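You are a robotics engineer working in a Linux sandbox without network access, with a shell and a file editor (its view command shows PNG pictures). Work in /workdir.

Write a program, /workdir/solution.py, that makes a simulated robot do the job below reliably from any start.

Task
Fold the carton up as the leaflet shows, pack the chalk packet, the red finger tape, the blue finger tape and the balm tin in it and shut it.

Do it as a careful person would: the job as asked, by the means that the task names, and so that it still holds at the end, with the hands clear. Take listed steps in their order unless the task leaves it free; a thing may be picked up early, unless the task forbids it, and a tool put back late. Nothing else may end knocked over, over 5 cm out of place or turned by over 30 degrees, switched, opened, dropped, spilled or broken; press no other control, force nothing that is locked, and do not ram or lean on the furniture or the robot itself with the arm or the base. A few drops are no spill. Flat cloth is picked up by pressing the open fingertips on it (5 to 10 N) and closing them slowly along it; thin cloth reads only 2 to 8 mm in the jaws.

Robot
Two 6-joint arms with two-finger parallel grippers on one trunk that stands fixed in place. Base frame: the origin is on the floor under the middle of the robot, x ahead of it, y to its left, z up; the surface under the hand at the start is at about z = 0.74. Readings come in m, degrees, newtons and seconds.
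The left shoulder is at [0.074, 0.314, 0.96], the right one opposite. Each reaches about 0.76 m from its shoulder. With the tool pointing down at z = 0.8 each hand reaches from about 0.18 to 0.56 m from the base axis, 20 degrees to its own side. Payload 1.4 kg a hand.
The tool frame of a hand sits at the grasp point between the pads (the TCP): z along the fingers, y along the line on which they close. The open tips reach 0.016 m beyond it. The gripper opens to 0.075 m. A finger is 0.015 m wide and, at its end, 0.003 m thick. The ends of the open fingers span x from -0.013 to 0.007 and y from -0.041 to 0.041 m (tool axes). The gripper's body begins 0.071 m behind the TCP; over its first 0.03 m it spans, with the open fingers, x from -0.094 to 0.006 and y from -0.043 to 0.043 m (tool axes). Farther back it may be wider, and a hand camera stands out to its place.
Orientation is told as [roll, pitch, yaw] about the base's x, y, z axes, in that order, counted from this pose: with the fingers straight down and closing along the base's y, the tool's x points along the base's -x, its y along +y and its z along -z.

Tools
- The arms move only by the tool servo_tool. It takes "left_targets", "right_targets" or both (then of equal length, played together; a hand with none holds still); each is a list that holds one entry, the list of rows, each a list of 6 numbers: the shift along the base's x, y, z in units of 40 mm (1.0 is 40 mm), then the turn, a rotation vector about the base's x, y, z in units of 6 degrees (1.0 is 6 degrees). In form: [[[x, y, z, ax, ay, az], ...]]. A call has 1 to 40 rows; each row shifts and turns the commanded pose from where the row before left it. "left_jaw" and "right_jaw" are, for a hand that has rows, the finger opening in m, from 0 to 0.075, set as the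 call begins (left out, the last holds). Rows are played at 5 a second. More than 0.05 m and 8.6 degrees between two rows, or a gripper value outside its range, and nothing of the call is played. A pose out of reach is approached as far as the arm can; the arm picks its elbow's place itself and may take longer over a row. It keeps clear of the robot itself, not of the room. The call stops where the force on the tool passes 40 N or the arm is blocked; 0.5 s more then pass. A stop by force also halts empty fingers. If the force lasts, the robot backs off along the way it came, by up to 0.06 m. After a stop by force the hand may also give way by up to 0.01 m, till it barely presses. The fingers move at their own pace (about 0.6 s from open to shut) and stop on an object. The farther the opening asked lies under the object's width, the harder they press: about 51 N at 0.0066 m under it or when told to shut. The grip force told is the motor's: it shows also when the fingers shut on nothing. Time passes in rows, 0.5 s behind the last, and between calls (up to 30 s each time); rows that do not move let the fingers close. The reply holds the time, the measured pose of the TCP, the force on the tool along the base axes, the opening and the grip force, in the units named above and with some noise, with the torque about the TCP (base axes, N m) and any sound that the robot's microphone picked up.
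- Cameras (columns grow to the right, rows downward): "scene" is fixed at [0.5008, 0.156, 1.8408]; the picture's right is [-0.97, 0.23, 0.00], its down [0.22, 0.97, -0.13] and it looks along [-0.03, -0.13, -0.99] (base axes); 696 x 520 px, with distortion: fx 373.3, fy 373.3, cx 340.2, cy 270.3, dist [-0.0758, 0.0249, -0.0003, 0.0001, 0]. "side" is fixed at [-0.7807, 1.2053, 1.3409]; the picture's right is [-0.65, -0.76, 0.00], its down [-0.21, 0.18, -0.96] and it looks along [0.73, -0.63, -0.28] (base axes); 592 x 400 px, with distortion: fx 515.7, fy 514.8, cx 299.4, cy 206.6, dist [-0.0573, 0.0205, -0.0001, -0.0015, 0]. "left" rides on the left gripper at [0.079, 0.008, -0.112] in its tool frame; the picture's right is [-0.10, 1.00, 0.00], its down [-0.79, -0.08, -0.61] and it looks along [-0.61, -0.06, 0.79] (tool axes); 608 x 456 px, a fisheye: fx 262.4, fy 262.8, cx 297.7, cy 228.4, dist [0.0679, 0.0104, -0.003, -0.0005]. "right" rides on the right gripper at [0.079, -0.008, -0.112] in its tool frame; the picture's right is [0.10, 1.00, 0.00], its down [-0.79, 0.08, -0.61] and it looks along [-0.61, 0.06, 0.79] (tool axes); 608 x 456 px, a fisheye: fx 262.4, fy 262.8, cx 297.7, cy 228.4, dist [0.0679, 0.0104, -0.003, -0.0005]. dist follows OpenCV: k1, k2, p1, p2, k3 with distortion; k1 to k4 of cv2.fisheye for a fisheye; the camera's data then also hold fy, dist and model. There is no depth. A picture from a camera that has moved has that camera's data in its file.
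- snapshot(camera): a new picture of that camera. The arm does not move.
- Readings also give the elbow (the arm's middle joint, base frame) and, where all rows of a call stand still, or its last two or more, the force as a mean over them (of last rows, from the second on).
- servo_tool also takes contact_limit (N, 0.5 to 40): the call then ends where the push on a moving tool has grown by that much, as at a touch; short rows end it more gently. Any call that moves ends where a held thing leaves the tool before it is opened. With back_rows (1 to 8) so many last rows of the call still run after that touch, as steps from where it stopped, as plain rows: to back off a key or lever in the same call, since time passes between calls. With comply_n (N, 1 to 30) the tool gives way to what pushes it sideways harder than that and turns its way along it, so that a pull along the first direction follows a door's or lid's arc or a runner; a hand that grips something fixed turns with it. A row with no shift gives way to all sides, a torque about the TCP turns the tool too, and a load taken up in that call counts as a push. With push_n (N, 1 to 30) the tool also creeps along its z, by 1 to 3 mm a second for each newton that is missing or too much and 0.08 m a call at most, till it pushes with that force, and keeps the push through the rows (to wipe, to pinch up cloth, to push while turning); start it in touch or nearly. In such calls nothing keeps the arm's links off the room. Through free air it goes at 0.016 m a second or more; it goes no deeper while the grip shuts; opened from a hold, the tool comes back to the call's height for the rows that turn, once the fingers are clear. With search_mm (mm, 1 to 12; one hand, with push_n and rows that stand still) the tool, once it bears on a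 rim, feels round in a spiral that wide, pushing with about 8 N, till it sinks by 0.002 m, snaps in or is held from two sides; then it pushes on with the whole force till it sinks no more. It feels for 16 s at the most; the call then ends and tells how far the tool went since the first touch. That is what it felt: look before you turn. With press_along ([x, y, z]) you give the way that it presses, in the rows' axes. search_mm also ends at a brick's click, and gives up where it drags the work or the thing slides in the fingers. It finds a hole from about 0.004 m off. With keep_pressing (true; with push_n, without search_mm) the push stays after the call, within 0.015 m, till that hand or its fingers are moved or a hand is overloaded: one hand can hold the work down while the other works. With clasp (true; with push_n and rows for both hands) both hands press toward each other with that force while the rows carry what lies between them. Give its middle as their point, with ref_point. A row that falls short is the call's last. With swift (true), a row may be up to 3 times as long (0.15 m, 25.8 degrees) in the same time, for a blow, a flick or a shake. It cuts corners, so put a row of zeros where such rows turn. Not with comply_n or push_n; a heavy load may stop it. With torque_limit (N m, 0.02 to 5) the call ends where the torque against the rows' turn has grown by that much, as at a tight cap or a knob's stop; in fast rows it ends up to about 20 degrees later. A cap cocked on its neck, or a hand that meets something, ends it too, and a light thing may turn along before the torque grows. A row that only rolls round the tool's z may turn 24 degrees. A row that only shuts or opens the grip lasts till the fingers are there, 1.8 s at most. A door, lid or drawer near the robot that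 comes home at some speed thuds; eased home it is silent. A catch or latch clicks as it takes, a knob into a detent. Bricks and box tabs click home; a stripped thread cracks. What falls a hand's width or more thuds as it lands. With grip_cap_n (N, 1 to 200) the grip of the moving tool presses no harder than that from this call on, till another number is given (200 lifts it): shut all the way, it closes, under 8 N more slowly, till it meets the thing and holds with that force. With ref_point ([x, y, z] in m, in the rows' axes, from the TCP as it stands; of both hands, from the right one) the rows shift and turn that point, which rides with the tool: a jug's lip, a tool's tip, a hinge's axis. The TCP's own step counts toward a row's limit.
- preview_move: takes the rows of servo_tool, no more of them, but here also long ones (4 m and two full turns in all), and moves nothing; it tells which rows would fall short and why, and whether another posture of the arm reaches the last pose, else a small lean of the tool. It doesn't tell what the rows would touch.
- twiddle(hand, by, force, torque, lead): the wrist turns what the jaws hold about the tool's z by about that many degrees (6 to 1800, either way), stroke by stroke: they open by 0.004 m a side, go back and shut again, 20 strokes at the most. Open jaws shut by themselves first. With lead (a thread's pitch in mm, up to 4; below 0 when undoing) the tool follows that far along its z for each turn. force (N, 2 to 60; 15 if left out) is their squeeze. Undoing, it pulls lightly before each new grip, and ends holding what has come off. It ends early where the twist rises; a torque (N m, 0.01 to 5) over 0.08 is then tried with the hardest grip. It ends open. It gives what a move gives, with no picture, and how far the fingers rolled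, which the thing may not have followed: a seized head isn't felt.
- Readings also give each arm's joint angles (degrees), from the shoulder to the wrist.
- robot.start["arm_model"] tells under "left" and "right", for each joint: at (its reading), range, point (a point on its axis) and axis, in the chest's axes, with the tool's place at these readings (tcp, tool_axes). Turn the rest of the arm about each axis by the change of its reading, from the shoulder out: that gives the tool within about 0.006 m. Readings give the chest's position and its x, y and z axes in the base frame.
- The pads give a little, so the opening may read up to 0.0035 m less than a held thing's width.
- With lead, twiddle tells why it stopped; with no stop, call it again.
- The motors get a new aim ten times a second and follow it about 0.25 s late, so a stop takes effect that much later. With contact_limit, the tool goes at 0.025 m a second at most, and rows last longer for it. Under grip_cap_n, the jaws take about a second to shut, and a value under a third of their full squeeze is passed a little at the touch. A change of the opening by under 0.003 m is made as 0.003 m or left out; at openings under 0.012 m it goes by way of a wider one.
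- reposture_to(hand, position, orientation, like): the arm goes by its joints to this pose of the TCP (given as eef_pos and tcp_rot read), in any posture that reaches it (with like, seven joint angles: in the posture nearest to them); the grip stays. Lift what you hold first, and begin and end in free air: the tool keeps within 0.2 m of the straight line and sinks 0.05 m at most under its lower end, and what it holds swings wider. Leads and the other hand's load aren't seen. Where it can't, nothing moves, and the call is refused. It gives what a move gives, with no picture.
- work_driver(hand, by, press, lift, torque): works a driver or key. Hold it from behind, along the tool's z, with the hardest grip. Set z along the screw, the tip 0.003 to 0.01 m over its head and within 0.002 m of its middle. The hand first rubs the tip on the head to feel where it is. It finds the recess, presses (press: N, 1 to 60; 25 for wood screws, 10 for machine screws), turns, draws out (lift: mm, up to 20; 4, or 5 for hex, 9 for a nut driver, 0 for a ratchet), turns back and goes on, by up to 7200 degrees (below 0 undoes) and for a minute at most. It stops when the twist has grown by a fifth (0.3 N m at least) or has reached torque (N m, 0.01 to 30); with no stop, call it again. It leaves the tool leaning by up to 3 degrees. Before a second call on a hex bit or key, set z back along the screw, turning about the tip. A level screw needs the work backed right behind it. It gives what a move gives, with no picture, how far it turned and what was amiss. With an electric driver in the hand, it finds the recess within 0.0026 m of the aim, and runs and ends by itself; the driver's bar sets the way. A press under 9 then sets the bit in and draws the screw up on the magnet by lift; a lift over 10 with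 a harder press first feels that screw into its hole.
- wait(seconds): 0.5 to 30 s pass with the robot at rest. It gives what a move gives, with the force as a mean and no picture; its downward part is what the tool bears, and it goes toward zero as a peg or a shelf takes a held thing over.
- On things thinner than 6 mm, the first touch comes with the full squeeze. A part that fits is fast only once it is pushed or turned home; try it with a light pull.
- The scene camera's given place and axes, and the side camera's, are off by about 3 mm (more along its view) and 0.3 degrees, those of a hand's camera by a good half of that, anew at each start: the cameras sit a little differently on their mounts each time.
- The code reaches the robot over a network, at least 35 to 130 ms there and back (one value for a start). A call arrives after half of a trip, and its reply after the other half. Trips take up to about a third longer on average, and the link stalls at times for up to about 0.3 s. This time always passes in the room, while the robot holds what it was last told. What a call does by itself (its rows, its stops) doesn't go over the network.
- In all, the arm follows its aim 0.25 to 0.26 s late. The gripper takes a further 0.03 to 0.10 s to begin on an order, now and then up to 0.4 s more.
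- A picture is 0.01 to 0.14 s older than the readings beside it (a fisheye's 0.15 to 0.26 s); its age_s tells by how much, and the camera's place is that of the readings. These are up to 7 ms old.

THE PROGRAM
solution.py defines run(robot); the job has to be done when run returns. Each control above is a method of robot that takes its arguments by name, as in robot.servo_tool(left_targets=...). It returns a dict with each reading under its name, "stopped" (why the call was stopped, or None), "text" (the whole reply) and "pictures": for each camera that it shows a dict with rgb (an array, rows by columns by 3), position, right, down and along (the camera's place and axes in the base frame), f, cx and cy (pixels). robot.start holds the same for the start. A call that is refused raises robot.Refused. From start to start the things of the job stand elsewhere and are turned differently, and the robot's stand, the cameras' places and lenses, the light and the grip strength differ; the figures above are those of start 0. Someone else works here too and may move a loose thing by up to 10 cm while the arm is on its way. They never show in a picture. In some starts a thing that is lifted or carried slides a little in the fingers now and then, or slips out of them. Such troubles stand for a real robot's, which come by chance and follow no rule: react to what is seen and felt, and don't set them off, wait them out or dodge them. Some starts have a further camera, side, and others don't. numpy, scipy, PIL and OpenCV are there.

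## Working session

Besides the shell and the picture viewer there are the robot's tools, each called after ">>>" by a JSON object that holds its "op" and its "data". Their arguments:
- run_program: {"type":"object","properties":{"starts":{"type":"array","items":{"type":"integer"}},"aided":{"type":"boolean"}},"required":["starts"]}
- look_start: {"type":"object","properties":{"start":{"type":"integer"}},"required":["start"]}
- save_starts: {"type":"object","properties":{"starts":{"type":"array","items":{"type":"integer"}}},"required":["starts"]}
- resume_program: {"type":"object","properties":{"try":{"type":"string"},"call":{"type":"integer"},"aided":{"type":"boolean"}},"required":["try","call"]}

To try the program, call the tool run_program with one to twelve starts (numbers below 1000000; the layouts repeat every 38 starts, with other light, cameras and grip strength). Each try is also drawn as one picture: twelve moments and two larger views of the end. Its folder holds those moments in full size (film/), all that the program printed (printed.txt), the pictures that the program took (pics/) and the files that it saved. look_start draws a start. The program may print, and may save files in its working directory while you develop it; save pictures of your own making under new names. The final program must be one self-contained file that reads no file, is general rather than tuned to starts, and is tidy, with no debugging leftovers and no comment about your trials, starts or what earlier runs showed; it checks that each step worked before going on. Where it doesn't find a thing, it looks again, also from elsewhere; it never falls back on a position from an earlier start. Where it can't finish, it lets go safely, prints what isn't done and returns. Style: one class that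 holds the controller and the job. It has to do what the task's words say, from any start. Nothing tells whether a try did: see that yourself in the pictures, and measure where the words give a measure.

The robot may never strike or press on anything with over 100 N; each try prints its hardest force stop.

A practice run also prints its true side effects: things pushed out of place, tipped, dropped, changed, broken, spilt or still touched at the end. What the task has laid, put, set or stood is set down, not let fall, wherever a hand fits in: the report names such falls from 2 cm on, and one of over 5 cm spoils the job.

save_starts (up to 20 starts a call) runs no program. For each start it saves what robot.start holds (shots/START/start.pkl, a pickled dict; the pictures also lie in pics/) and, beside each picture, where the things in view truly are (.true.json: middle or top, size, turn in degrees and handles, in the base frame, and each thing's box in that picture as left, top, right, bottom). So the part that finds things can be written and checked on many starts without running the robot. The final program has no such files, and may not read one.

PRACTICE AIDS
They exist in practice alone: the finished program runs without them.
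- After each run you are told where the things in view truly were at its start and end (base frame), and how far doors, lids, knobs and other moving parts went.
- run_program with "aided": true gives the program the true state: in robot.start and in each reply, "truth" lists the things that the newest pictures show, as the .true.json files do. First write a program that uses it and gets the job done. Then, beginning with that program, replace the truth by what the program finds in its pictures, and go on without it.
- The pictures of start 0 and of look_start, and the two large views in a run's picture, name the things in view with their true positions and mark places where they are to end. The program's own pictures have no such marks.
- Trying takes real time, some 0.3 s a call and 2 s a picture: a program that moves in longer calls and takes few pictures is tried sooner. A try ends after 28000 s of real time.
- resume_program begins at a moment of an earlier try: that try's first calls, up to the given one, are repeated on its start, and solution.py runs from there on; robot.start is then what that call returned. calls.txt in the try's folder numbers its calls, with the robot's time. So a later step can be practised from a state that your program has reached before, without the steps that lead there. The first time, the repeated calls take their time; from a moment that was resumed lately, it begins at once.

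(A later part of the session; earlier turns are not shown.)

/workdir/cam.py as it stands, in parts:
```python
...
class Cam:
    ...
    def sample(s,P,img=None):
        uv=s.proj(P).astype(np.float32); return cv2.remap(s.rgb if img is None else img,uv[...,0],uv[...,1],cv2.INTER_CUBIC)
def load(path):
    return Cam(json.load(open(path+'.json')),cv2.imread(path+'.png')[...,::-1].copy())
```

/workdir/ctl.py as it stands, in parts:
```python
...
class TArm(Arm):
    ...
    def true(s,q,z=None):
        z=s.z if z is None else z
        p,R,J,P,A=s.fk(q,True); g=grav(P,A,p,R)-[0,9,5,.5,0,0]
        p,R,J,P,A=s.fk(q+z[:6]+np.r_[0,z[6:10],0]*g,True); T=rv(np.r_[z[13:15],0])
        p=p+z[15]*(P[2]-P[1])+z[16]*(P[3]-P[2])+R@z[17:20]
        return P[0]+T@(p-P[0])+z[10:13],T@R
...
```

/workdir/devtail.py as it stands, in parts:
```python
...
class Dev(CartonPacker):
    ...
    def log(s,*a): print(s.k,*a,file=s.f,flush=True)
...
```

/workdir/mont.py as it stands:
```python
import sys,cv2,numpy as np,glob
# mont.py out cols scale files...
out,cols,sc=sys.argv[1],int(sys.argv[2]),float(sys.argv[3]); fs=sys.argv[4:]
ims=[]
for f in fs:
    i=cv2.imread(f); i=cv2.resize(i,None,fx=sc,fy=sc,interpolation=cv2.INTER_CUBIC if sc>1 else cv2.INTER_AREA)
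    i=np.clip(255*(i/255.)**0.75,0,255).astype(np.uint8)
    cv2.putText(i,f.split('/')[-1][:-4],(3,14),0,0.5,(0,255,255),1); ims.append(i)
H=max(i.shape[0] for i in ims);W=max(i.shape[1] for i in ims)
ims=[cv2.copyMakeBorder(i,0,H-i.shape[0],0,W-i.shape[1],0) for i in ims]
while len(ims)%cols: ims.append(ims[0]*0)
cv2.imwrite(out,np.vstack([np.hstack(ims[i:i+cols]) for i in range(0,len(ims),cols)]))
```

```bash
cd /workdir
D=runs/068_start23; python3 mont.py m1.png 3 .75 $D/p0795le.png $D/p0809le.png $D/p0821le.png $D/p0826le.png $D/p0859le.png $D/p0857sc.png
```

```text
(no output)
```

View /workdir/m1.png

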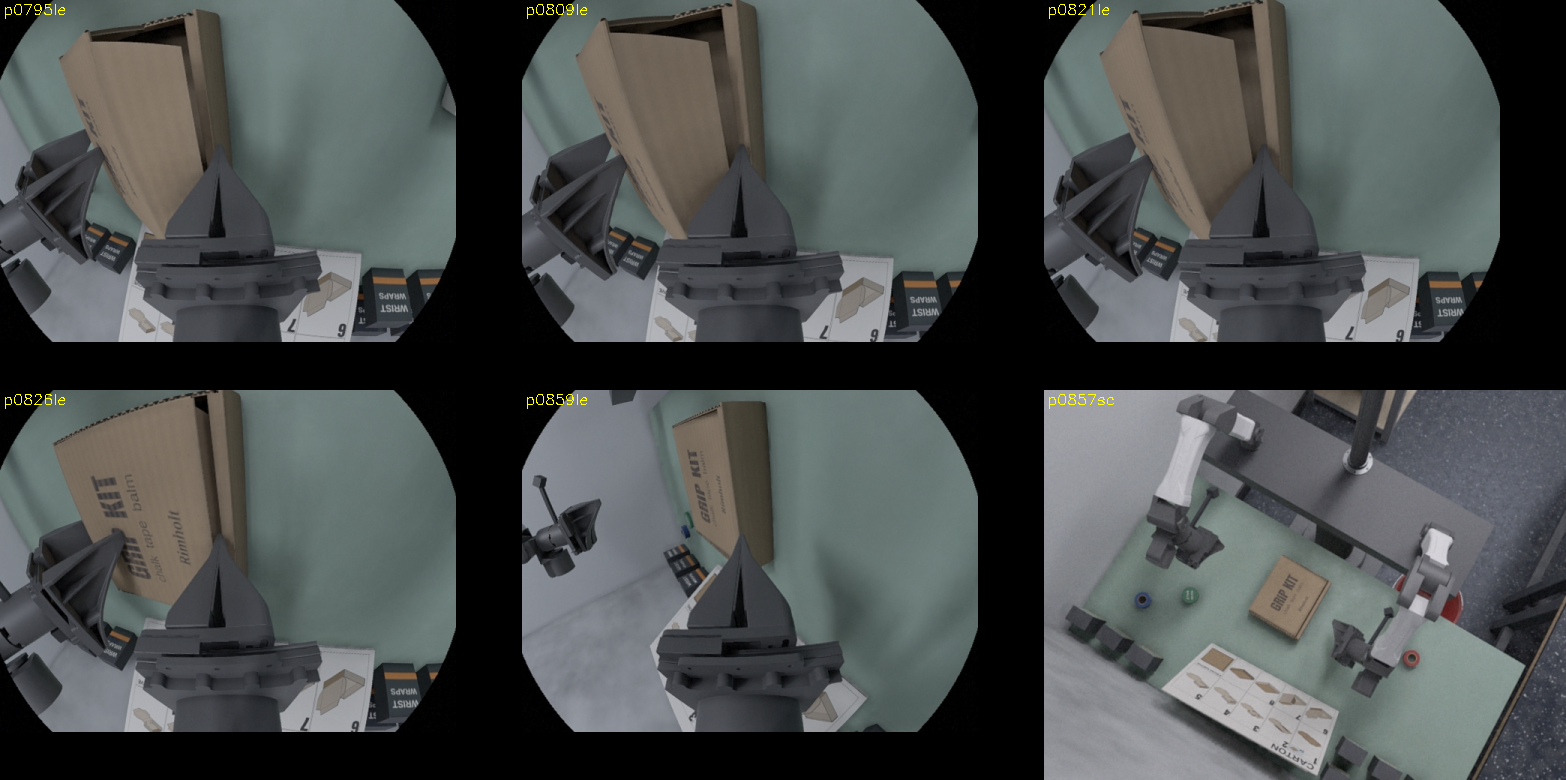

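```bash
cd /workdir; cat cam.py fit0.py; grep -n "def calib" -A32 ctl.py; cat tab.py | head -50; ls runs/004*/ | head -5; grep -n "def run" -A45 runs/004*/solution.py | cut -c1-220 | tail -50
```

```text
import numpy as np, cv2, json
class Cam:
    def __init__(s,d,rgb=None):
        s.p=np.array(d['position'],float); M=np.array([d['right'],d['down'],d['along']],float).T
        u,_,v=np.linalg.svd(M); s.R=u@v
        s.f=np.array([d['f'],d.get('fy',d['f'])]); s.c=np.array([d['cx'],d['cy']]); s.k=np.array(d.get('dist',[0]*5),float); s.fish=d.get('model')=='fisheye'
        s.rgb=d['rgb'] if rgb is None else rgb
    def proj(s,P):
        q=(np.asarray(P,float)-s.p)@s.R; k=s.k
        if s.fish:
            r=np.hypot(q[...,0],q[...,1])+1e-12; t=np.arctan2(r,q[...,2]); t2=t*t
            xy=q[...,:2]*(t*(1+t2*(k[0]+t2*(k[1]+t2*(k[2]+t2*k[3]))))/r)[...,None]
        else:
            x,y=q[...,0]/q[...,2],q[...,1]/q[...,2]; r2=x*x+y*y; g=1+r2*(k[0]+r2*(k[1]+r2*k[4]))
            xy=np.stack([x*g+2*k[2]*x*y+k[3]*(r2+2*x*x),y*g+k[2]*(r2+2*y*y)+2*k[3]*x*y],-1)
        return xy*s.f+s.c
    def ray(s,uv):
        uv=np.asarray(uv,float); K=np.array([[s.f[0],0,s.c[0]],[0,s.f[1],s.c[1]],[0,0,1]])
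        if s.fish:
            xy=(uv-s.c)/s.f; r=np.linalg.norm(xy,axis=-1)+1e-12; t=r.copy(); k=s.k
            for _ in range(15): t2=t*t; t=r/(1+t2*(k[0]+t2*(k[1]+t2*(k[2]+t2*k[3]))))
            d=np.concatenate([xy*(np.sin(t)/r)[...,None],np.cos(t)[...,None]],-1)
        else:
            xy=cv2.undistortPoints(uv.reshape(-1,1,2),K,s.k).reshape(uv.shape); d=np.concatenate([xy,np.ones(xy.shape[:-1]+(1,))],-1); d/=np.linalg.norm(d,axis=-1,keepdims=True)
        return d@s.R.T
    def hit(s,uv,z):
        d=s.ray(uv); return s.p+d*((z-s.p[2])/d[...,2])[...,None]
    def sample(s,P,img=None):
        uv=s.proj(P).astype(np.float32); return cv2.remap(s.rgb if img is None else img,uv[...,0],uv[...,1],cv2.INTER_CUBIC)
def load(path):
    return Cam(json.load(open(path+'.json')),cv2.imread(path+'.png')[...,::-1].copy())
from cam import *
from scipy.spatial.transform import Rotation as Rot
from scipy.ndimage import map_coordinates
HALF=np.array([(0,-.184),(.034,-.184),(.038,-.1865),(.068,-.1865),(.072,-.184),(.091,-.184),(.094,-.1374),(.095,-.1310),(.0985,-.1310),(.0985,-.1375),(.1325,-.1375),(.143,-.1165),(.1457,-.078),(.1457,.078),(.143,.118),(.1325,.1345),(.0985,.1345),(.093,.136),(.107,.144),(.121,.160),(.1327,.181),(.1327,.261),(.093,.276),(.092,.2835),(.087,.285),(.076,.325),(0,.325)])
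def outline(H=HALF): return np.vstack([H,(H*[-1,1])[-2:0:-1]])
def samples(O,step=0.004):
    P=[];N=[];I=[]
    for i,(a,b) in enumerate(zip(O,np.roll(O,-1,0))):
        L=np.linalg.norm(b-a); n=int(L/step)
        if n<2: continue
        t=(np.arange(n)+.5)/n; P.append(a+t[:,None]*(b-a)); N+= [[(b-a)[1]/L,-(b-a)[0]/L]]*n; I+=[i]*n
    return np.vstack(P),np.array(N),np.array(I)
def feat(rgb,s=0.8):
    f=cv2.GaussianBlur(rgb.astype(np.float32),(0,0),s)+4
    return (f[...,0]-f[...,1])/(f[...,0]+f[...,1])
def place(P,pose,z=0.743):
    a=pose[2]; return np.stack([pose[0]+P[...,0]*np.cos(a)-P[...,1]*np.sin(a),pose[1]+P[...,0]*np.sin(a)+P[...,1]*np.cos(a),P[...,0]*0+z],-1)
def coarse(c,pose,rng=0.05,ang=8):
    res=0.003; F=feat(c.rgb); v=F[(c.rgb.sum(2)>120)]; c.mid=(np.percentile(v,8)+np.percentile(v,92))/2; F=F-c.mid; xs=np.arange(-0.16-rng,0.16+rng,res); ys=np.arange(-0.2-rng,0.34+rng,res); X,Y=np.meshgrid(xs,ys)
    n=int(rng/res); T=np.zeros((X.shape[0]-2*n,X.shape[1]-2*n),np.uint8)
    cv2.fillPoly(T,[((outline()-[xs[n],ys[n]])/res).round().astype(np.int32)],1); T=np.where(T>0,1,-1*cv2.dilate(T,np.ones((9,9))).astype(float)).astype(np.float32)
    best=None
    for a in np.arange(-ang,ang+.1,1.):
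        p=np.array(pose)+[0,0,np.radians(a)]; I=np.clip(c.sample(place(np.stack([X,Y],-1),p),F),-.04,.04)
        S=cv2.matchTemplate(I,T,cv2.TM_CCORR); _,m,_,l=cv2.minMaxLoc(S)
        if best is None or m>best[0]: best=(m,np.r_[place((np.array(l)-n)*res,p)[:2],p[2]])
    return best[1]
def edges(c,F,P,N,rng,valid=None):
    u=c.proj(P); n=c.proj(P+N*1e-3)-u; T=np.cross([0,0,1],N); t=c.proj(P+T*1e-3)-u; t/=np.linalg.norm(t,axis=1,keepdims=True)
    m=np.stack([t[:,1],-t[:,0]],1); m*=np.sign((m*n).sum(1))[:,None]
    s=np.arange(-rng-3,rng+3.01,.5); U=u[:,None]+s[None,:,None]*m[:,None]
    V=np.mean([map_coordinates(F,[(U+k*t[:,None])[...,1],(U+k*t[:,None])[...,0]],order=1,cval=np.nan) for k in(-1,0,1)],0)
    g=np.nan_to_num(V[:,4:-8]-V[:,8:-4]); ins=V[:,:-12]; out=V[:,12:]
    g=g*(ins>c.mid+0.02)*(out<c.mid-0.02); k=g.argmax(1); ii=np.arange(len(k)); kk=np.clip(k,1,g.shape[1]-2)
    g0=np.nan_to_num(V[:,4:-8]-V[:,8:-4]); a,b,cc=g0[ii,kk-1],g0[ii,kk],g0[ii,kk+1]; off=np.clip(.5*(a-cc)/(a-2*b+cc-1e-9),-1,1)
    d=s[6:-6][kk]+off*.5; ok=(g[ii,k]>0.03)&(k==kk)
    return u+d[:,None]*m,m,ok
def fitcam(c,pose,O=None):
    # moves camera c so that the blank at pose fits
    q=coarse(c,pose); a=pose[2]-q[2]; Rr=Rot.from_rotvec([0,0,a]).as_matrix()
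    c.p=Rr@(c.p-[q[0],q[1],0])+[pose[0],pose[1],0]; c.R=Rr@c.R
    P2,N2,I=samples(outline() if O is None else O); P=place(P2,pose,0.7425); N=place(N2,[0,0,pose[2]],0); F=feat(c.rgb)
    for rng in(16,12,8,5,3,3):
        e,m,ok=edges(c,F,P,N,rng)
        for it in range(4):
            r=((c.proj(P)-e)*m).sum(1); J=[]; p0,R0=c.p,c.R
            for k in range(6):
                d=np.zeros(6); d[k]=1e-5; c.p=p0+d[:3]; c.R=Rot.from_rotvec(d[3:]).as_matrix()@R0
                J.append((((c.proj(P)-e)*m).sum(1)-r)/1e-5)
            J=np.array(J).T; w=ok/(1+(r/(rng/5))**2); H=J.T@(J*w[:,None]); d=-np.linalg.solve(H+np.diag([1e4]*3+[1e2]*3),J.T@(w*r))
            c.p=p0+d[:3]; c.R=Rot.from_rotvec(d[3:]).as_matrix()@R0
    return dict(n=ok.sum(),rms=np.sqrt((w*r*r).sum()/w.sum()),e=e,ok=ok,r=r,I=I,P=P,H=H,m=m,N=N)
def draw(c,res):
    im=cv2.resize(c.rgb[...,::-1],None,fx=2,fy=2)
    for u in c.proj(res['P']): cv2.circle(im,tuple(((u+.25)*2).round().astype(int)),1,(0,255,255),-1)
    for u in res['e'][res['ok']]: cv2.circle(im,tuple(((u+.25)*2).round().astype(int)),1,(0,0,255),-1)
    return im
if __name__=='__main__':
    np.set_printoptions(precision=2,suppress=True)
    pose=[0.348,0.058,np.radians(-174)]; o=[]
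    for n in ['004_left','011_left','019_right','002_scene']:
        c=load('runs/003_start23/pics/'+n); p0,R0=c.p,c.R; r=fitcam(c,pose)
        print(n,r['n'],r['rms'],(c.p-p0)*1e3,np.degrees(Rot.from_matrix(c.R@R0.T).as_rotvec())); o.append(draw(c,r))
    cv2.imwrite('m1.png',np.vstack([o[0][:600],o[2][:700]]))
19:    def calib(s,S):
20-        from scipy.optimize import least_squares
21-        def res(u):
22-            r=[]
23-            for x in S:
24-                a,A=s.fk(x['q']); b,B=s.true(x['q'],u*SIG); r.append(np.r_[(x['pt']-x['pr']-(b-a))*1e3,np.degrees(logR(x['Rt']@x['Rr'].T@A@B.T))*4])
25-            return np.r_[np.ravel(r),u]
26-        s.z=least_squares(res,s.z*0,loss='soft_l1').x*SIG
27-    def tik(s,p,R,q):
28-        q=q.copy()
29-        for i in range(40):
30-            a,B=s.true(q); J=s.fk(q,True)[2]; e=np.r_[p-a,0.2*logR(R@B.T)]; J[3:]*=.2
31-            if np.linalg.norm(e)<1e-4: break
32-            d=np.linalg.solve(J.T@J+1e-5*np.eye(6),J.T@e); d*=min(1,.4/np.abs(d).max()); q=np.clip(q+d,s.lim[:,0]+.06,s.lim[:,1]-.06)
33-        return q,np.linalg.norm(e)
34-class Ctl:
35-    def __init__(s,robot,seed,state=None):
36-        s.r=robot; s.o=robot.start; s.f=open('log.txt','w'); s.arm={}; D=pickle.load(open(f'/workdir/cal{seed}.pkl','rb')); s.k=0; s.hist=[]
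37-        for h in('left','right'):
38-            a=s.arm[h]=TArm(D['start'],h)
39-            try: a.z=np.load(f'/workdir/z{seed}{h}.npy')
40-            except Exception: a.calib([x for x in D['out'] if x['h']==h and x['rms']<.42 and x['n']>130]); np.save(f'/workdir/z{seed}{h}.npy',a.z)
41-        s.qc={h:s.q(h) for h in s.arm}; s.qd={h:s.q(h) for h in s.arm}; s.sg={h:np.zeros(6) for h in s.arm}; s.ft={h:np.zeros(6) for h in s.arm}
42-        if state:
43-            s.qc,s.qd,s.sg,s.ft=pickle.load(open(f'/workdir/runs/{state[0]}/states.pkl','rb'))[state[1]]; s.k=state[1]
44-        s.states={}; s.pics=[]
45-    def log(s,*a): print(*a,file=s.f,flush=True)
46-    def q(s,h):
47-        return s.arm[h].ik(np.array(s.o[h+'_eef_pos']),rpy2R(s.o[h+'_tcp_rot']),qof(s.o,h),3)[0]*.5+.5*qof(s.o,h)
48-    def load(s,h):
49-        return KP*(s.qc[h]-s.q(h)-FR*s.sg[h])
50-    def pose(s,h): return s.arm[h].true(s.q(h)-FLEX*s.load(h))
51-    def force(s,h,t):
from cam import *
import pickle,glob
res=0.002; xs=np.arange(0.08,1.0,res); ys=np.arange(-0.8,0.8,res); Y,X=np.meshgrid(ys,xs)
out=[]
for s in range(38):
    c=load(f'shots/{s}/pics/000_scene'); i=c.sample(np.stack([X,Y,X*0+.74],-1)).astype(np.float32)+3
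    i=cv2.GaussianBlur(i,(0,0),1); g=(2*i[...,1]-i[...,0]-i[...,2])/i.sum(2)
    T=json.load(open(f'shots/{s}/pics/000_scene.true.json')); T=T if isinstance(T,list) else T['things']
    car=[t for t in T if t['name']=='carton'][0]
    ref=np.percentile(g[(X>.35)&(X<.6)&(abs(Y)<.45)],70); m=(abs(g-ref)<.03)
    prof=m[:,(abs(ys)>.25)&(abs(ys)<.45)].mean(1); e=xs[np.argmax(prof>.35)]
    items=[(t['name'][:3],t['centre'][:2]) for t in T if t['name'].split()[0] in('chalk','finger','balm')]
    lf=[t for f in glob.glob(f'shots/{s}/pics/*.true.json') for t in (lambda T:T if isinstance(T,list) else T['things'])(json.load(open(f))) if t['name']=='leaflet']
    print(s,'edge %.2f'%e,'carton %.2f %.2f %4.0f'%(*car['centre'][:2],car['yaw']%360),' '.join(f'{n}({p[0]:.2f},{p[1]:.2f})' for n,p in items),(lf[0]['centre'],lf[0]['yaw']) if lf else '', len(glob.glob(f'shots/{s}/pics/*side.png')))
runs/004_start23/:
cal.pkl
calls.txt
film
film.png
runs/004_start23/solution.py:3:def run(robot):
runs/004_start23/solution.py-4-    d=Dev(robot); rng=np.random.default_rng(1)
runs/004_start23/solution.py-5-    c=[t for t in robot.start['truth'] if t['name']=='carton'][0]; print(c)
runs/004_start23/solution.py-6-    d.go(left=([0.25,0.40,0.95],R0),right=([0.25,-0.40,0.95],R0))
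runs/004_start23/solution.py-7-    log=[]; cc=np.array(c['centre'])
runs/004_start23/solution.py-8-    for h,sg in(('left',1),('right',-1)):
runs/004_start23/solution.py-9-        arm=Arm(robot.start,h); k=0
runs/004_start23/solution.py-10-        while k<22:
runs/004_start23/solution.py-11-            p=np.array([cc[0]+rng.uniform(-.08,.08),cc[1]-0.05+rng.uniform(-.1,.1),rng.uniform(.80,.90)])
runs/004_start23/solution.py-12-            base=np.array([.06,.3*sg]); az=np.degrees(np.arctan2(*(p[:2]-base)[::-1]))
runs/004_start23/solution.py-13-            R=Rz(az)@Ry(rng.uniform(-45,10))@Rx(rng.uniform(-30,30))@Rz(rng.uniform(-100,100))@R0
runs/004_start23/solution.py-14-            q,e=arm.ik(p,R,qof(d.o,h))
runs/004_start23/solution.py-15-            if e>1e-3 or (np.minimum(q-arm.lim[:,0],arm.lim[:,1]-q)<.1).any() or (R@[.079,0,-.112])[2]+p[2]<.87: continue
runs/004_start23/solution.py-16-            d.go(**{h:(p,R)}); d.go(**{h:(p,R)},show=False); o=d.o; s=d.snap(h)['pictures'][h]; k+=1
runs/004_start23/solution.py-17-            log.append(dict(h=h,o={a:b for a,b in o.items() if a not in('truth','pictures')},pic=s,cmd=(p,R)))
runs/004_start23/solution.py-18-        d.go(**{h:([0.25,0.40*sg,0.95],R0)})
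runs/004_start23/solution.py-19-    pickle.dump(dict(log=log,c=c,start={a:b for a,b in robot.start.items() if a!='pictures'}),open('cal.pkl','wb'))
--
runs/004_start24/solution.py:3:def run(robot):
runs/004_start24/solution.py-4-    d=Dev(robot); rng=np.random.default_rng(1)
runs/004_start24/solution.py-5-    c=[t for t in robot.start['truth'] if t['name']=='carton'][0]; print(c)
runs/004_start24/solution.py-6-    d.go(left=([0.25,0.40,0.95],R0),right=([0.25,-0.40,0.95],R0))
runs/004_start24/solution.py-7-    log=[]; cc=np.array(c['centre'])
runs/004_start24/solution.py-8-    for h,sg in(('left',1),('right',-1)):
runs/004_start24/solution.py-9-        arm=Arm(robot.start,h); k=0
runs/004_start24/solution.py-10-        while k<22:
runs/004_start24/solution.py-11-            p=np.array([cc[0]+rng.uniform(-.08,.08),cc[1]-0.05+rng.uniform(-.1,.1),rng.uniform(.80,.90)])
runs/004_start24/solution.py-12-            base=np.array([.06,.3*sg]); az=np.degrees(np.arctan2(*(p[:2]-base)[::-1]))
runs/004_start24/solution.py-13-            R=Rz(az)@Ry(rng.uniform(-45,10))@Rx(rng.uniform(-30,30))@Rz(rng.uniform(-100,100))@R0
runs/004_start24/solution.py-14-            q,e=arm.ik(p,R,qof(d.o,h))
runs/004_start24/solution.py-15-            if e>1e-3 or (np.minimum(q-arm.lim[:,0],arm.lim[:,1]-q)<.1).any() or (R@[.079,0,-.112])[2]+p[2]<.87: continue
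runs/004_start24/solution.py-16-            d.go(**{h:(p,R)}); d.go(**{h:(p,R)},show=False); o=d.o; s=d.snap(h)['pictures'][h]; k+=1
runs/004_start24/solution.py-17-            log.append(dict(h=h,o={a:b for a,b in o.items() if a not in('truth','pictures')},pic=s,cmd=(p,R)))
runs/004_start24/solution.py-18-        d.go(**{h:([0.25,0.40*sg,0.95],R0)})
runs/004_start24/solution.py-19-    pickle.dump(dict(log=log,c=c,start={a:b for a,b in robot.start.items() if a!='pictures'}),open('cal.pkl','wb'))
```

```bash
cd /workdir; python3 mont.py m1.png 6 .38 $(for i in 1 2 3 4 5 7 9 11 13 15 17 19 20 22 25 28 31 36; do ls shots/$i/pics/*scene.png; done); cat mont.py
```

```text
import sys,cv2,numpy as np,glob
# mont.py out cols scale files...
out,cols,sc=sys.argv[1],int(sys.argv[2]),float(sys.argv[3]); fs=sys.argv[4:]
ims=[]
for f in fs:
    i=cv2.imread(f); i=cv2.resize(i,None,fx=sc,fy=sc,interpolation=cv2.INTER_CUBIC if sc>1 else cv2.INTER_AREA)
    i=np.clip(255*(i/255.)**0.75,0,255).astype(np.uint8)
    cv2.putText(i,f.split('/')[-1][:-4],(3,14),0,0.5,(0,255,255),1); ims.append(i)
H=max(i.shape[0] for i in ims);W=max(i.shape[1] for i in ims)
ims=[cv2.copyMakeBorder(i,0,H-i.shape[0],0,W-i.shape[1],0) for i in ims]
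while len(ims)%cols: ims.append(ims[0]*0)
cv2.imwrite(out,np.vstack([np.hstack(ims[i:i+cols]) for i in range(0,len(ims),cols)]))
```

View /workdir/m1.png

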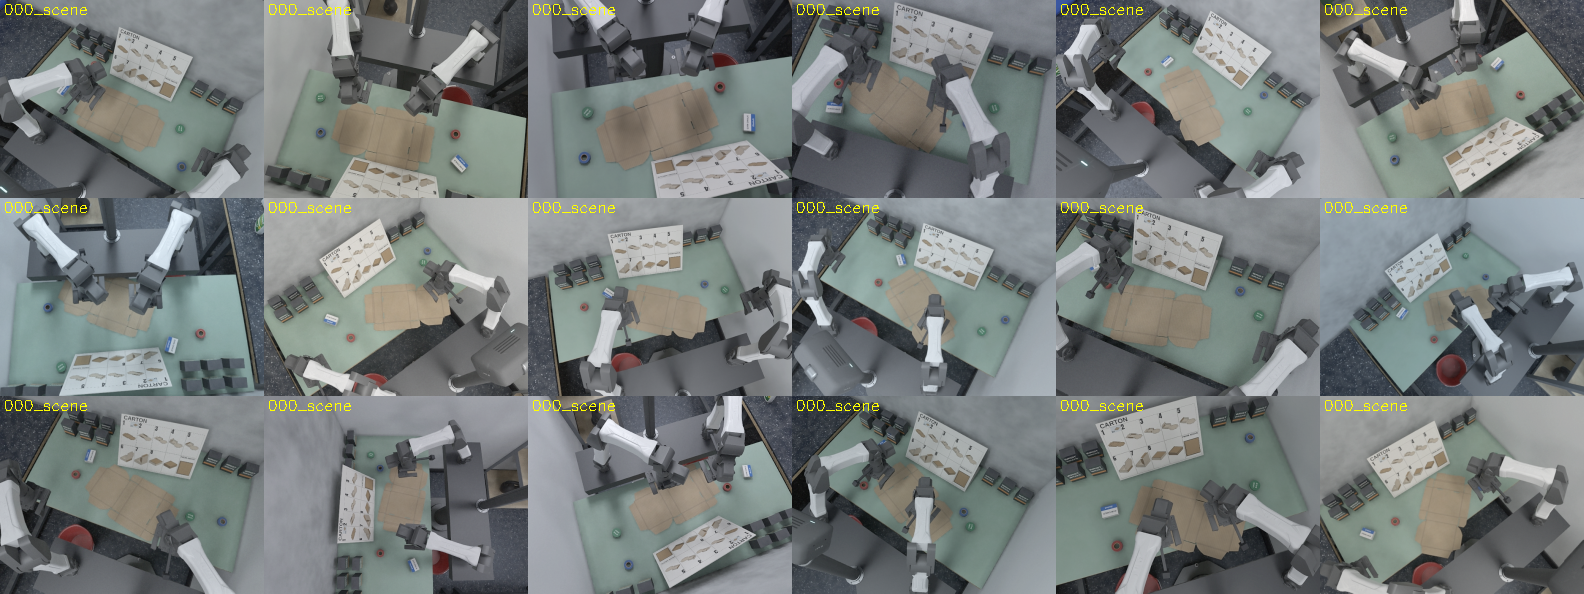

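```bash
cd /workdir; python3 tab.py | sed -E 's/carton //; s/edge //; s/0\.([0-9])/.\1/g' | cut -c1-150
```

```text
0 .25 .45 .14  186 cha(.55,.52) fin(.63,.33) fin(.41,-.30) bal(.55,-.27)  1
1 .20 .38 .12  186 cha(.36,.43) fin(.60,.36) fin(.31,-.38) bal(.49,-.29)  1
2 .26 .51 .02  181 cha(.56,.35) fin(.42,.31) fin(.58,-.36) bal(.40,-.42)  1
3 .30 .51 .03  191 cha(.58,.35) fin(.40,.26) fin(.61,-.37) bal(.42,-.33)  1
4 .17 .32 .06  339 cha(.25,.40) fin(.37,.43) fin(.35,-.22) bal(.45,-.32)  1
5 .30 .45 .09  153 cha(.54,.34) fin(.40,.39) fin(.76,-.29) bal(.60,-.27)  1
6 .21 .35 .11  165 cha(.46,.36) fin(.47,.48) fin(.65,-.21) bal(.46,-.36)  1
7 .25 .45 .08  163 cha(.34,.41) fin(.57,.42) fin(.52,-.38) bal(.41,-.33)  1
8 .30 .52 .08  184 cha(.65,.35) fin(.52,.32) fin(.66,-.33) bal(.46,-.30)  1
9 .13 .29 .02  159 cha(.52,.28) fin(.47,.43) fin(.30,-.35) bal(.60,-.27)  1
10 .21 .38 .03  155 cha(.30,.44) fin(.43,.38) fin(.51,-.34) bal(.44,-.44)  1
11 .36 .50 -.01  149 cha(.65,.35) fin(.49,.31) fin(.69,-.41) bal(.64,-.33)  1
12 .30 .47 -.07  180 cha(.64,.33) fin(.45,.28) fin(.55,-.46) bal(.69,-.34)  1
13 .30 .46 .01  152 cha(.63,.25) fin(.59,.42) fin(.53,-.35) bal(.45,-.46)  1
14 .30 .47 .16  162 cha(.55,.44) fin(.36,.48) fin(.45,-.23) bal(.60,-.22)  1
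15 .30 .49 .03  152 cha(.67,.24) fin(.46,.28) fin(.63,-.51) bal(.50,-.41)  1
16 .25 .42 .06  158 cha(.64,.39) fin(.54,.37) fin(.65,-.30) bal(.51,-.27)  1
17 .21 .36 .12  194 cha(.51,.48) fin(.43,.36) fin(.65,-.28) bal(.56,-.41)  1
18 .24 .41 .15  184 cha(.52,.54) fin(.37,.42) fin(.67,-.25) bal(.56,-.21)  1
19 .35 .52 .13  148 cha(.74,.41) fin(.45,.37) fin(.50,-.23) bal(.74,-.26)  1
20 .31 .47 .11  348 cha(.65,.48) fin(.52,.52) fin(.54,-.33) bal(.50,-.15)  1
21 .20 .35 -.01  150 cha(.57,.33) fin(.41,.24) fin(.43,-.45) bal(.49,-.33)  1
22 .25 .45 -.02  168 cha(.38,.36) fin(.58,.29) fin(.60,-.28) bal(.67,-.38)  1
23 .20 .35 .06  186 cha(.32,.35) fin(.36,.42) fin(.62,-.34) bal(.53,-.23)  1
24 .20 .33 .10  181 cha(.38,.35) fin(.49,.45) fin(.41,-.40) bal(.43,-.29)  1
25 .15 .31 .09  189 cha(.31,.48) fin(.36,.33) fin(.58,-.34) bal(.40,-.35)  1
26 .24 .42 .13  143 cha(.63,.39) fin(.50,.46) fin(.56,-.31) bal(.59,-.09)  1
27 .20 .35 .05  156 cha(.52,.31) fin(.38,.37) fin(.63,-.27) bal(.41,-.43)  1
28 .25 .47 .08  162 cha(.64,.38) fin(.36,.30) fin(.55,-.26) bal(.50,-.33)  1
29 .29 .50 .09  185 cha(.54,.47) fin(.45,.30) fin(.46,-.30) bal(.67,-.35)  1
30 .25 .43 .12  202 cha(.58,.32) fin(.34,.39) fin(.41,-.25) bal(.47,-.36)  1
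31 .30 .46 .07  147 cha(.55,.34) fin(.39,.34) fin(.72,-.41) bal(.48,-.34)  1
32 .08 .44 .08  192 cha(.65,.32) fin(.44,.47) fin(.49,-.35) bal(.71,-.29)  1
33 .29 .50 .02  154 cha(.62,.36) fin(.45,.41) fin(.38,-.40) bal(.56,-.37)  1
34 .35 .50 .02  163 cha(.56,.42) fin(.44,.28) fin(.53,-.41) bal(.61,-.36)  1
35 .20 .44 .13  180 cha(.46,.40) fin(.36,.50) fin(.58,-.36) bal(.63,-.21)  1
36 .30 .46 .01   43 cha(.58,.49) fin(.54,.32) fin(.41,-.23) bal(.52,-.44)  1
37 .35 .51 .05  148 cha(.72,.28) fin(.61,.30) fin(.66,-.41) bal(.42,-.34)  1
```

```bash
cd /workdir; cat > t1.py <<'E'
from cam import *
res=0.003; xs=np.arange(1.0,0.05,-res); ys=np.arange(0.8,-0.8,-res); Y,X=np.meshgrid(ys,xs); o=[]
for s in (4,9,25,23,15,20,36,11,19):
    c=load(f'shots/{s}/pics/000_scene'); i=c.sample(np.stack([X,Y,X*0+.74],-1))[...,::-1].copy(); i=np.clip(255*(i/255.)**0.75,0,255).astype(np.uint8)
    for x in np.arange(.2,1,.1): r=int((1-x)/res); i[r,::4]=(0,255,255); cv2.putText(i,f'{x:.1f}',(0,r),0,.35,(0,255,255))
    for y in np.arange(-.7,.8,.1): r=int((.8-y)/res); i[::4,r]=(0,255,255); cv2.putText(i,f'{y*10:.0f}',(r,312),0,.35,(0,255,255))
    cv2.putText(i,str(s),(30,20),0,.6,(0,0,255),2); o.append(i)
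cv2.imwrite('m1.png',np.vstack([np.hstack(o[k:k+3]) for k in(0,3,6)]))
E
python3 t1.py
```

```text
(no output)
```

View /workdir/m1.png

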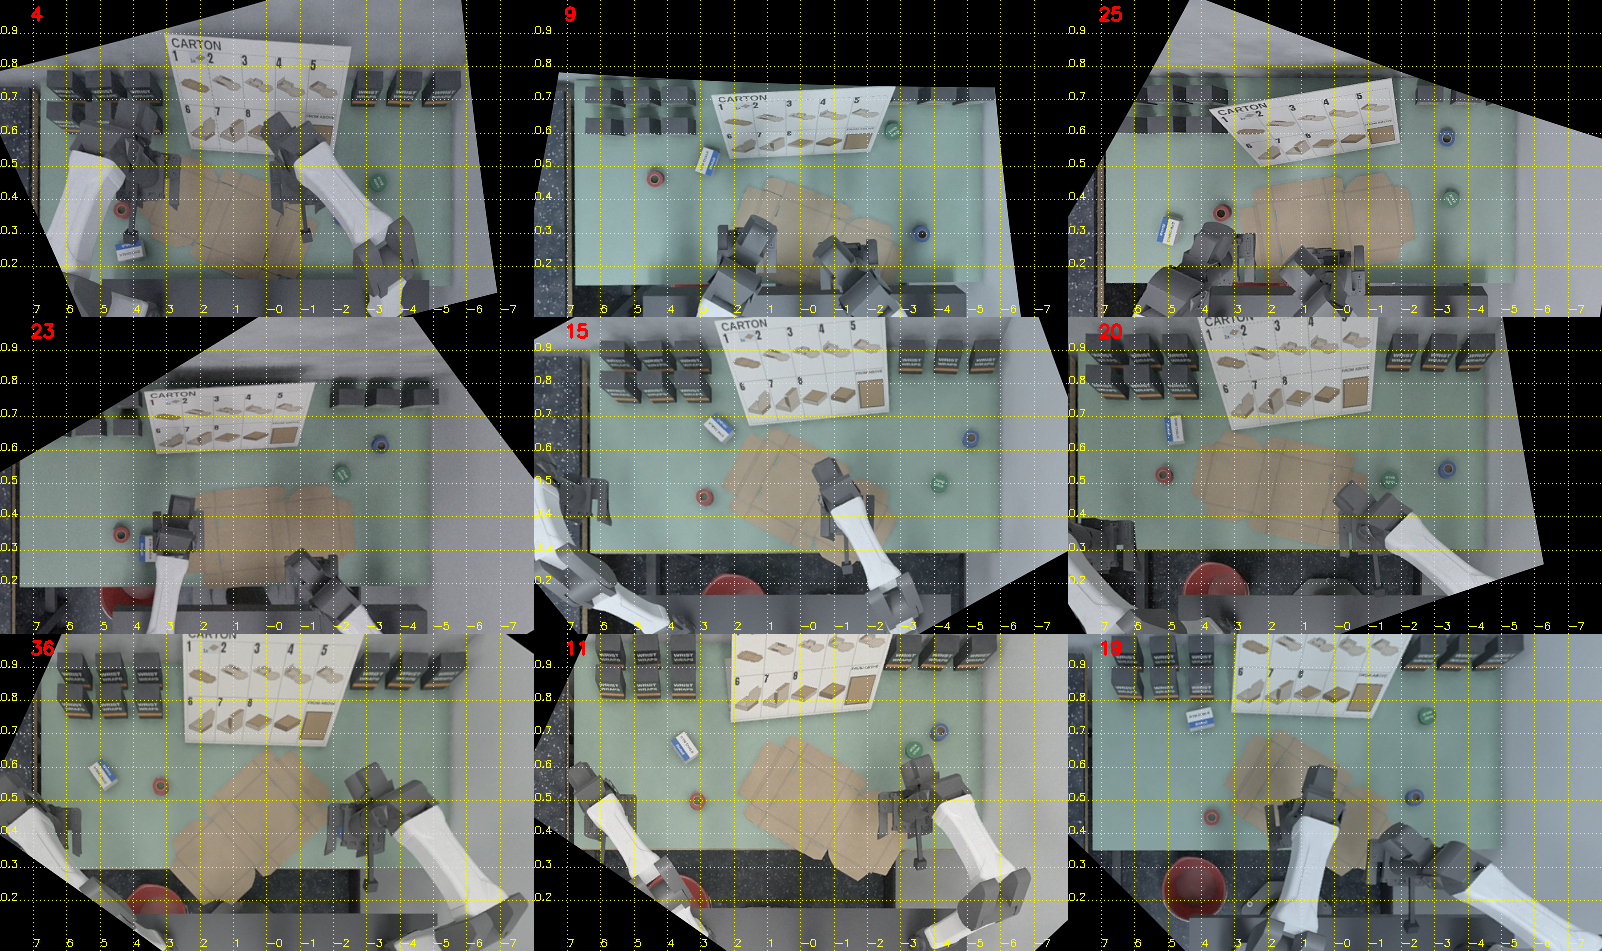

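```bash
cd /workdir
for r in 027 040 041 048 051 052; do echo $r $(ls runs/${r}_*/p[0-9]*.pkl | wc -l); done; ls runs/*/p[0-9]*.pkl | wc -l; ls runs/040_*/p[0-9]*.png | xargs -n1 basename | tr '\n' ' '; D=runs/040_start23; python3 mont.py m1.png 2 1.3 $(ls $D/p0[0-9]*ri.png | sed -n '1p;13p') $(ls $D/p0[0-9]*le.png | sed -n '8p;21p')
```

```text
027 10
040 53
041 5
048 21
051 25
052 35
676
p0108le.png p0115le.png p0117le.png p0120le.png p0127le.png p0129le.png p0132le.png p0137le.png p0139le.png p0142le.png p0153ri.png p0162ri.png p0165ri.png p0168ri.png p0176ri.png p0181ri.png p0184ri.png p0193ri.png p0196ri.png p0199ri.png p0207ri.png p0212ri.png p0215ri.png p0228le.png p0237le.png p0240le.png p0243le.png p0251le.png p0256le.png p0259le.png p0268le.png p0271le.png p0274le.png p0282le.png p0287le.png p0290le.png p0295le.png p0314le.png p0333le.png p0342le.png p0349le.png p0352le.png p0355le.png p0358le.png p0361le.png p0368le.png p0371le.png p0374le.png p0377le.png p0380le.png p0384le.png p0386le.png p0389le.png 
```

View /workdir/m1.png

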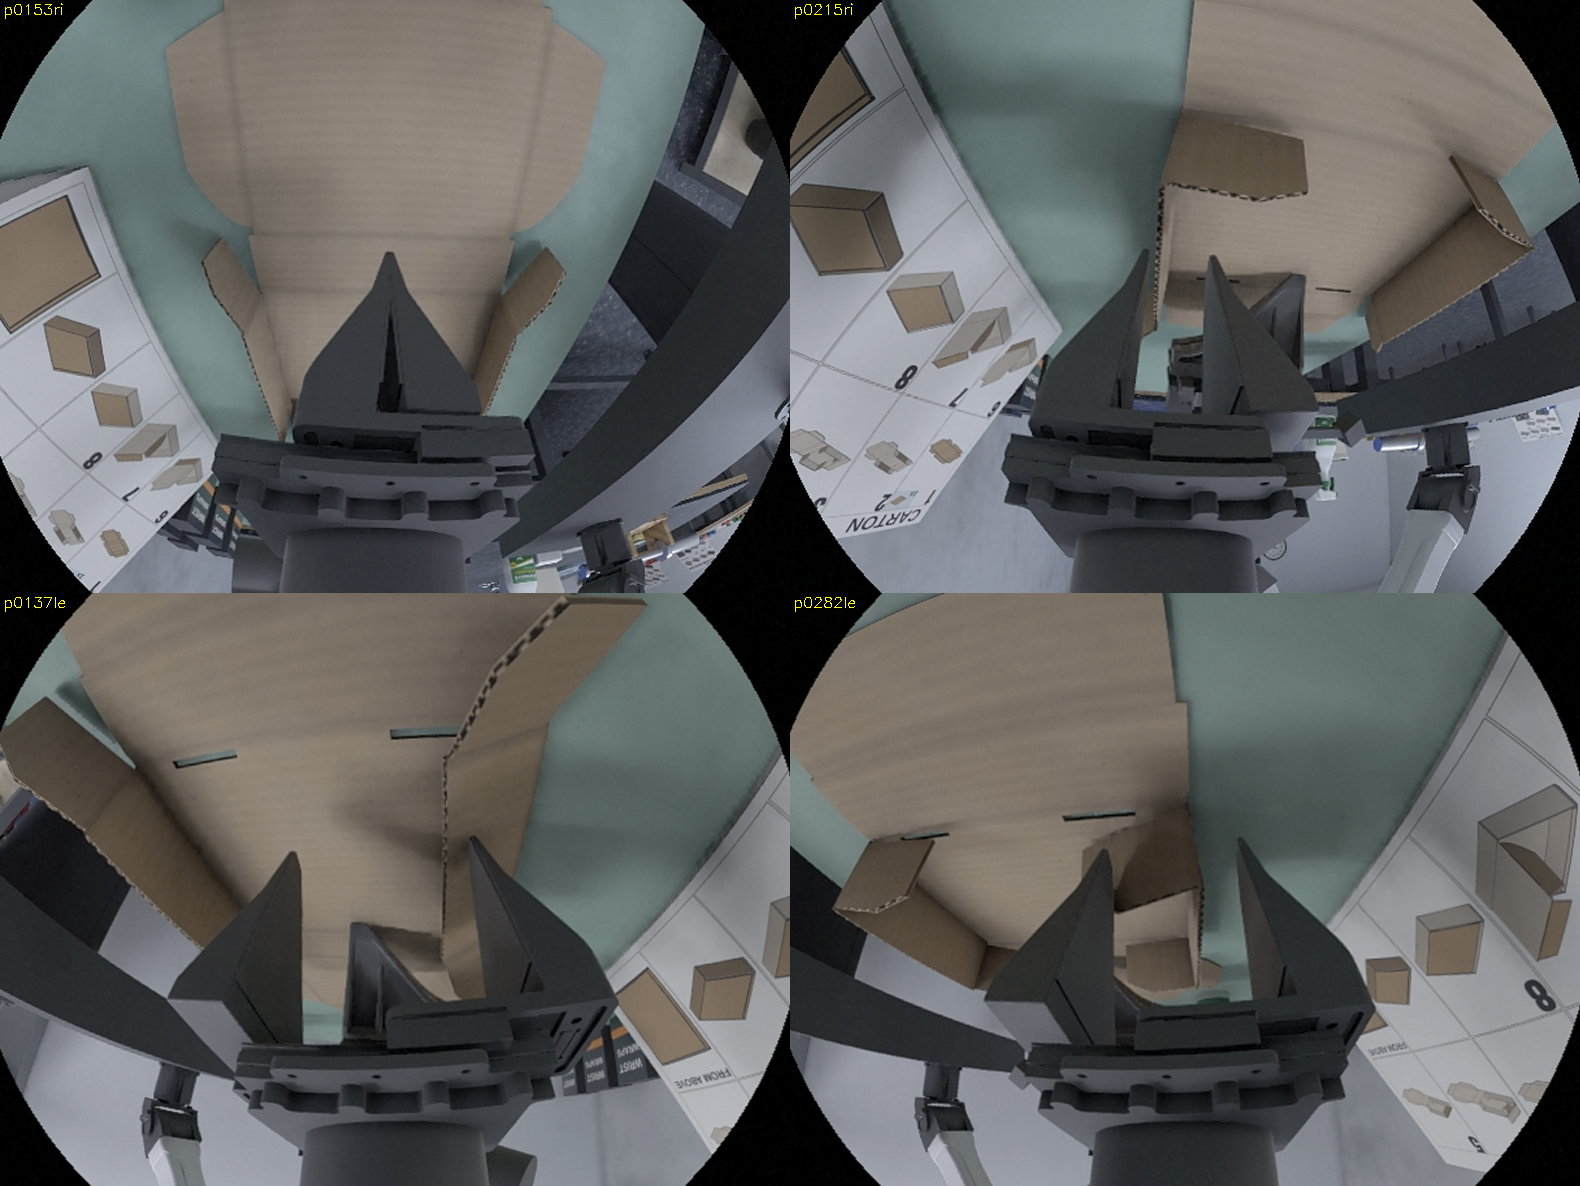

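```bash
cd /workdir; cat > t1.py <<'E'
from cam import *
np.set_printoptions(precision=2,suppress=True,linewidth=200)
def uv(p): p=p.astype(float)+2; return np.stack([np.log(p[...,0]/p[...,1]),np.log(p[...,2]/p[...,1]),np.log(p.mean(-1))],-1)
R={k:[] for k in('scene','left','right')}; crops=[]
for s in range(38):
  for n in R:
    c=load(f'shots/{s}/pics/000_{n}'); f=uv(cv2.GaussianBlur(c.rgb,(0,0),1.5)).reshape(-1,3); f=f[f[:,2]>np.log(45)]
    t=f[(f[:,0]<-.12)&(f[:,1]<.06)]; k=f[(f[:,0]>.08)&(f[:,1]<-.1)]
    if len(t)>3000 and len(k)>3000: R[n].append(np.r_[np.median(t,0),np.median(k,0),np.median(k,0)-np.median(t,0)])
    if n!='scene':
        T=json.load(open(f'shots/{s}/pics/000_{n}.true.json')); T=T if isinstance(T,list) else T['things']
        for t in T:
            if t['name'].split()[0] in('chalk','finger','balm') and 'box' in t:
                b=t['box']; w=max(b[2]-b[0],b[3]-b[1]); x,y=(b[0]+b[2])//2,(b[1]+b[3])//2
                if w>50 and 60<x<540 and 60<y<260: crops.append((t['name'],cv2.resize(c.rgb[y-60:y+60,x-60:x+60,::-1],(160,160))))
for n,r in R.items(): r=np.array(r); print(n,len(r),'\n',r.mean(0),'\n',r.min(0),'\n',r.max(0))
crops.sort(key=lambda a:a[0]); print(len(crops)); im=[c for _,c in crops][:30]
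while len(im)%10: im.append(im[0]*0)
cv2.imwrite('m1.png',np.vstack([np.hstack(im[i:i+10]) for i in range(0,len(im),10)]))
E
python3 t1.py; cat shots/3/pics/000_left.json
```

```text
scene 35 
 [-0.17 -0.07  4.67  0.11 -0.18  4.65  0.28 -0.11 -0.02] 
 [-0.21 -0.12  4.51  0.09 -0.23  4.39  0.26 -0.12 -0.15] 
 [-0.13 -0.02  4.89  0.14 -0.13  4.91  0.3  -0.1   0.07]
left 30 
 [-0.16 -0.07  4.82  0.11 -0.17  4.78  0.27 -0.1  -0.04] 
 [-0.19 -0.11  4.5   0.08 -0.21  4.46  0.25 -0.11 -0.18] 
 [-0.13 -0.02  5.03  0.14 -0.13  5.03  0.29 -0.1   0.03]
right 36 
 [-0.16 -0.07  4.74  0.11 -0.18  4.72  0.28 -0.1  -0.01] 
 [-0.21 -0.13  4.49  0.08 -0.23  4.44  0.26 -0.17 -0.27] 
 [-0.13  0.    4.98  0.15 -0.11  4.98  0.3  -0.09  0.08]
9
{"position": [0.234, 0.1217, 1.0645], "right": [0.1093, 0.994, -0.0075], "down": [0.7841, -0.0816, 0.6152], "along": [0.6108, -0.0731, -0.7883], "f": 262.4, "cx": 297.7, "cy": 228.4, "fy": 262.8, "dist": [0.0679, 0.0104, -0.003, -0.0005], "model": "fisheye", "age_s": 0.207}
```

View /workdir/m1.png

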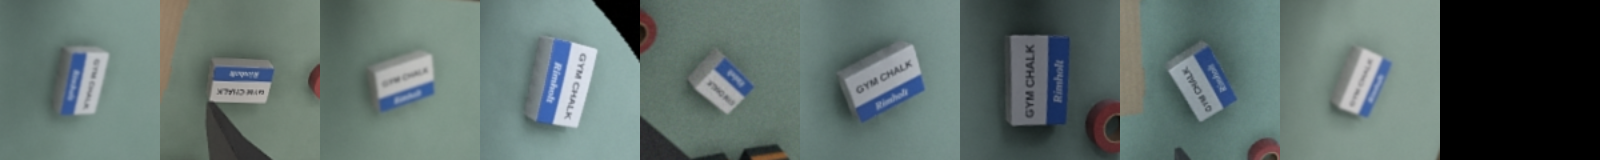

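```bash
cd /workdir; cat > t1.py <<'E'
from cam import *
import pickle
from scipy.spatial.transform import Rotation as Rot
np.set_printoptions(precision=2,suppress=True,linewidth=200)
DOWN=np.diag([-1.,1,-1]); o=[]
for s in (1,2,3,5,6,7,8,10):
  S=pickle.load(open(f'shots/{s}/start.pkl','rb'))
  for n in('left',):
    c=Cam(S['pictures'][n]); R=Rot.from_euler('xyz',S[n+'_tcp_rot'],degrees=True).as_matrix()@DOWN; p=np.array(S[n+'_eef_pos']); w=S[n+'_width']
    print(s,(c.p-p)@R*1e3,c.f,c.c,w,c.rgb.shape)
    for sg in(-1,1):
        y,z=np.meshgrid(np.arange(-.012,.016,.00014),np.arange(.024,-.016,-.00014))
        i=c.sample(p+np.stack([y*0+.005,sg*(w/2+y),z],-1)@R.T)[...,::-1].copy(); i=np.clip(255*(i/255.)**0.7,0,255).astype(np.uint8)
        i[::3,int(.012/.00014)]=(0,255,255); i[int(.008/.00014),::3]=(0,255,255); o.append(i)
cv2.imwrite('m1.png',np.vstack([np.hstack(o[0::2]),np.hstack(o[1::2])]))
E
python3 t1.py
```

```text
1 [  79.3     7.35 -112.27] [262.4 262.8] [297.7 228.4] 0.075 (456, 608, 3)
2 [  78.35    7.02 -112.49] [262.4 262.8] [297.7 228.4] 0.0749 (456, 608, 3)
3 [  79.43    8.44 -112.54] [262.4 262.8] [297.7 228.4] 0.0751 (456, 608, 3)
5 [  79.41    7.39 -112.58] [262.4 262.8] [297.7 228.4] 0.0749 (456, 608, 3)
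6 [  78.24    7.08 -112.73] [262.4 262.8] [297.7 228.4] 0.0749 (456, 608, 3)
7 [  78.53    7.05 -112.79] [262.4 262.8] [297.7 228.4] 0.0751 (456, 608, 3)
8 [  79.13    7.88 -112.56] [262.4 262.8] [297.7 228.4] 0.075 (456, 608, 3)
10 [  78.77    8.46 -112.42] [262.4 262.8] [297.7 228.4] 0.075 (456, 608, 3)
```

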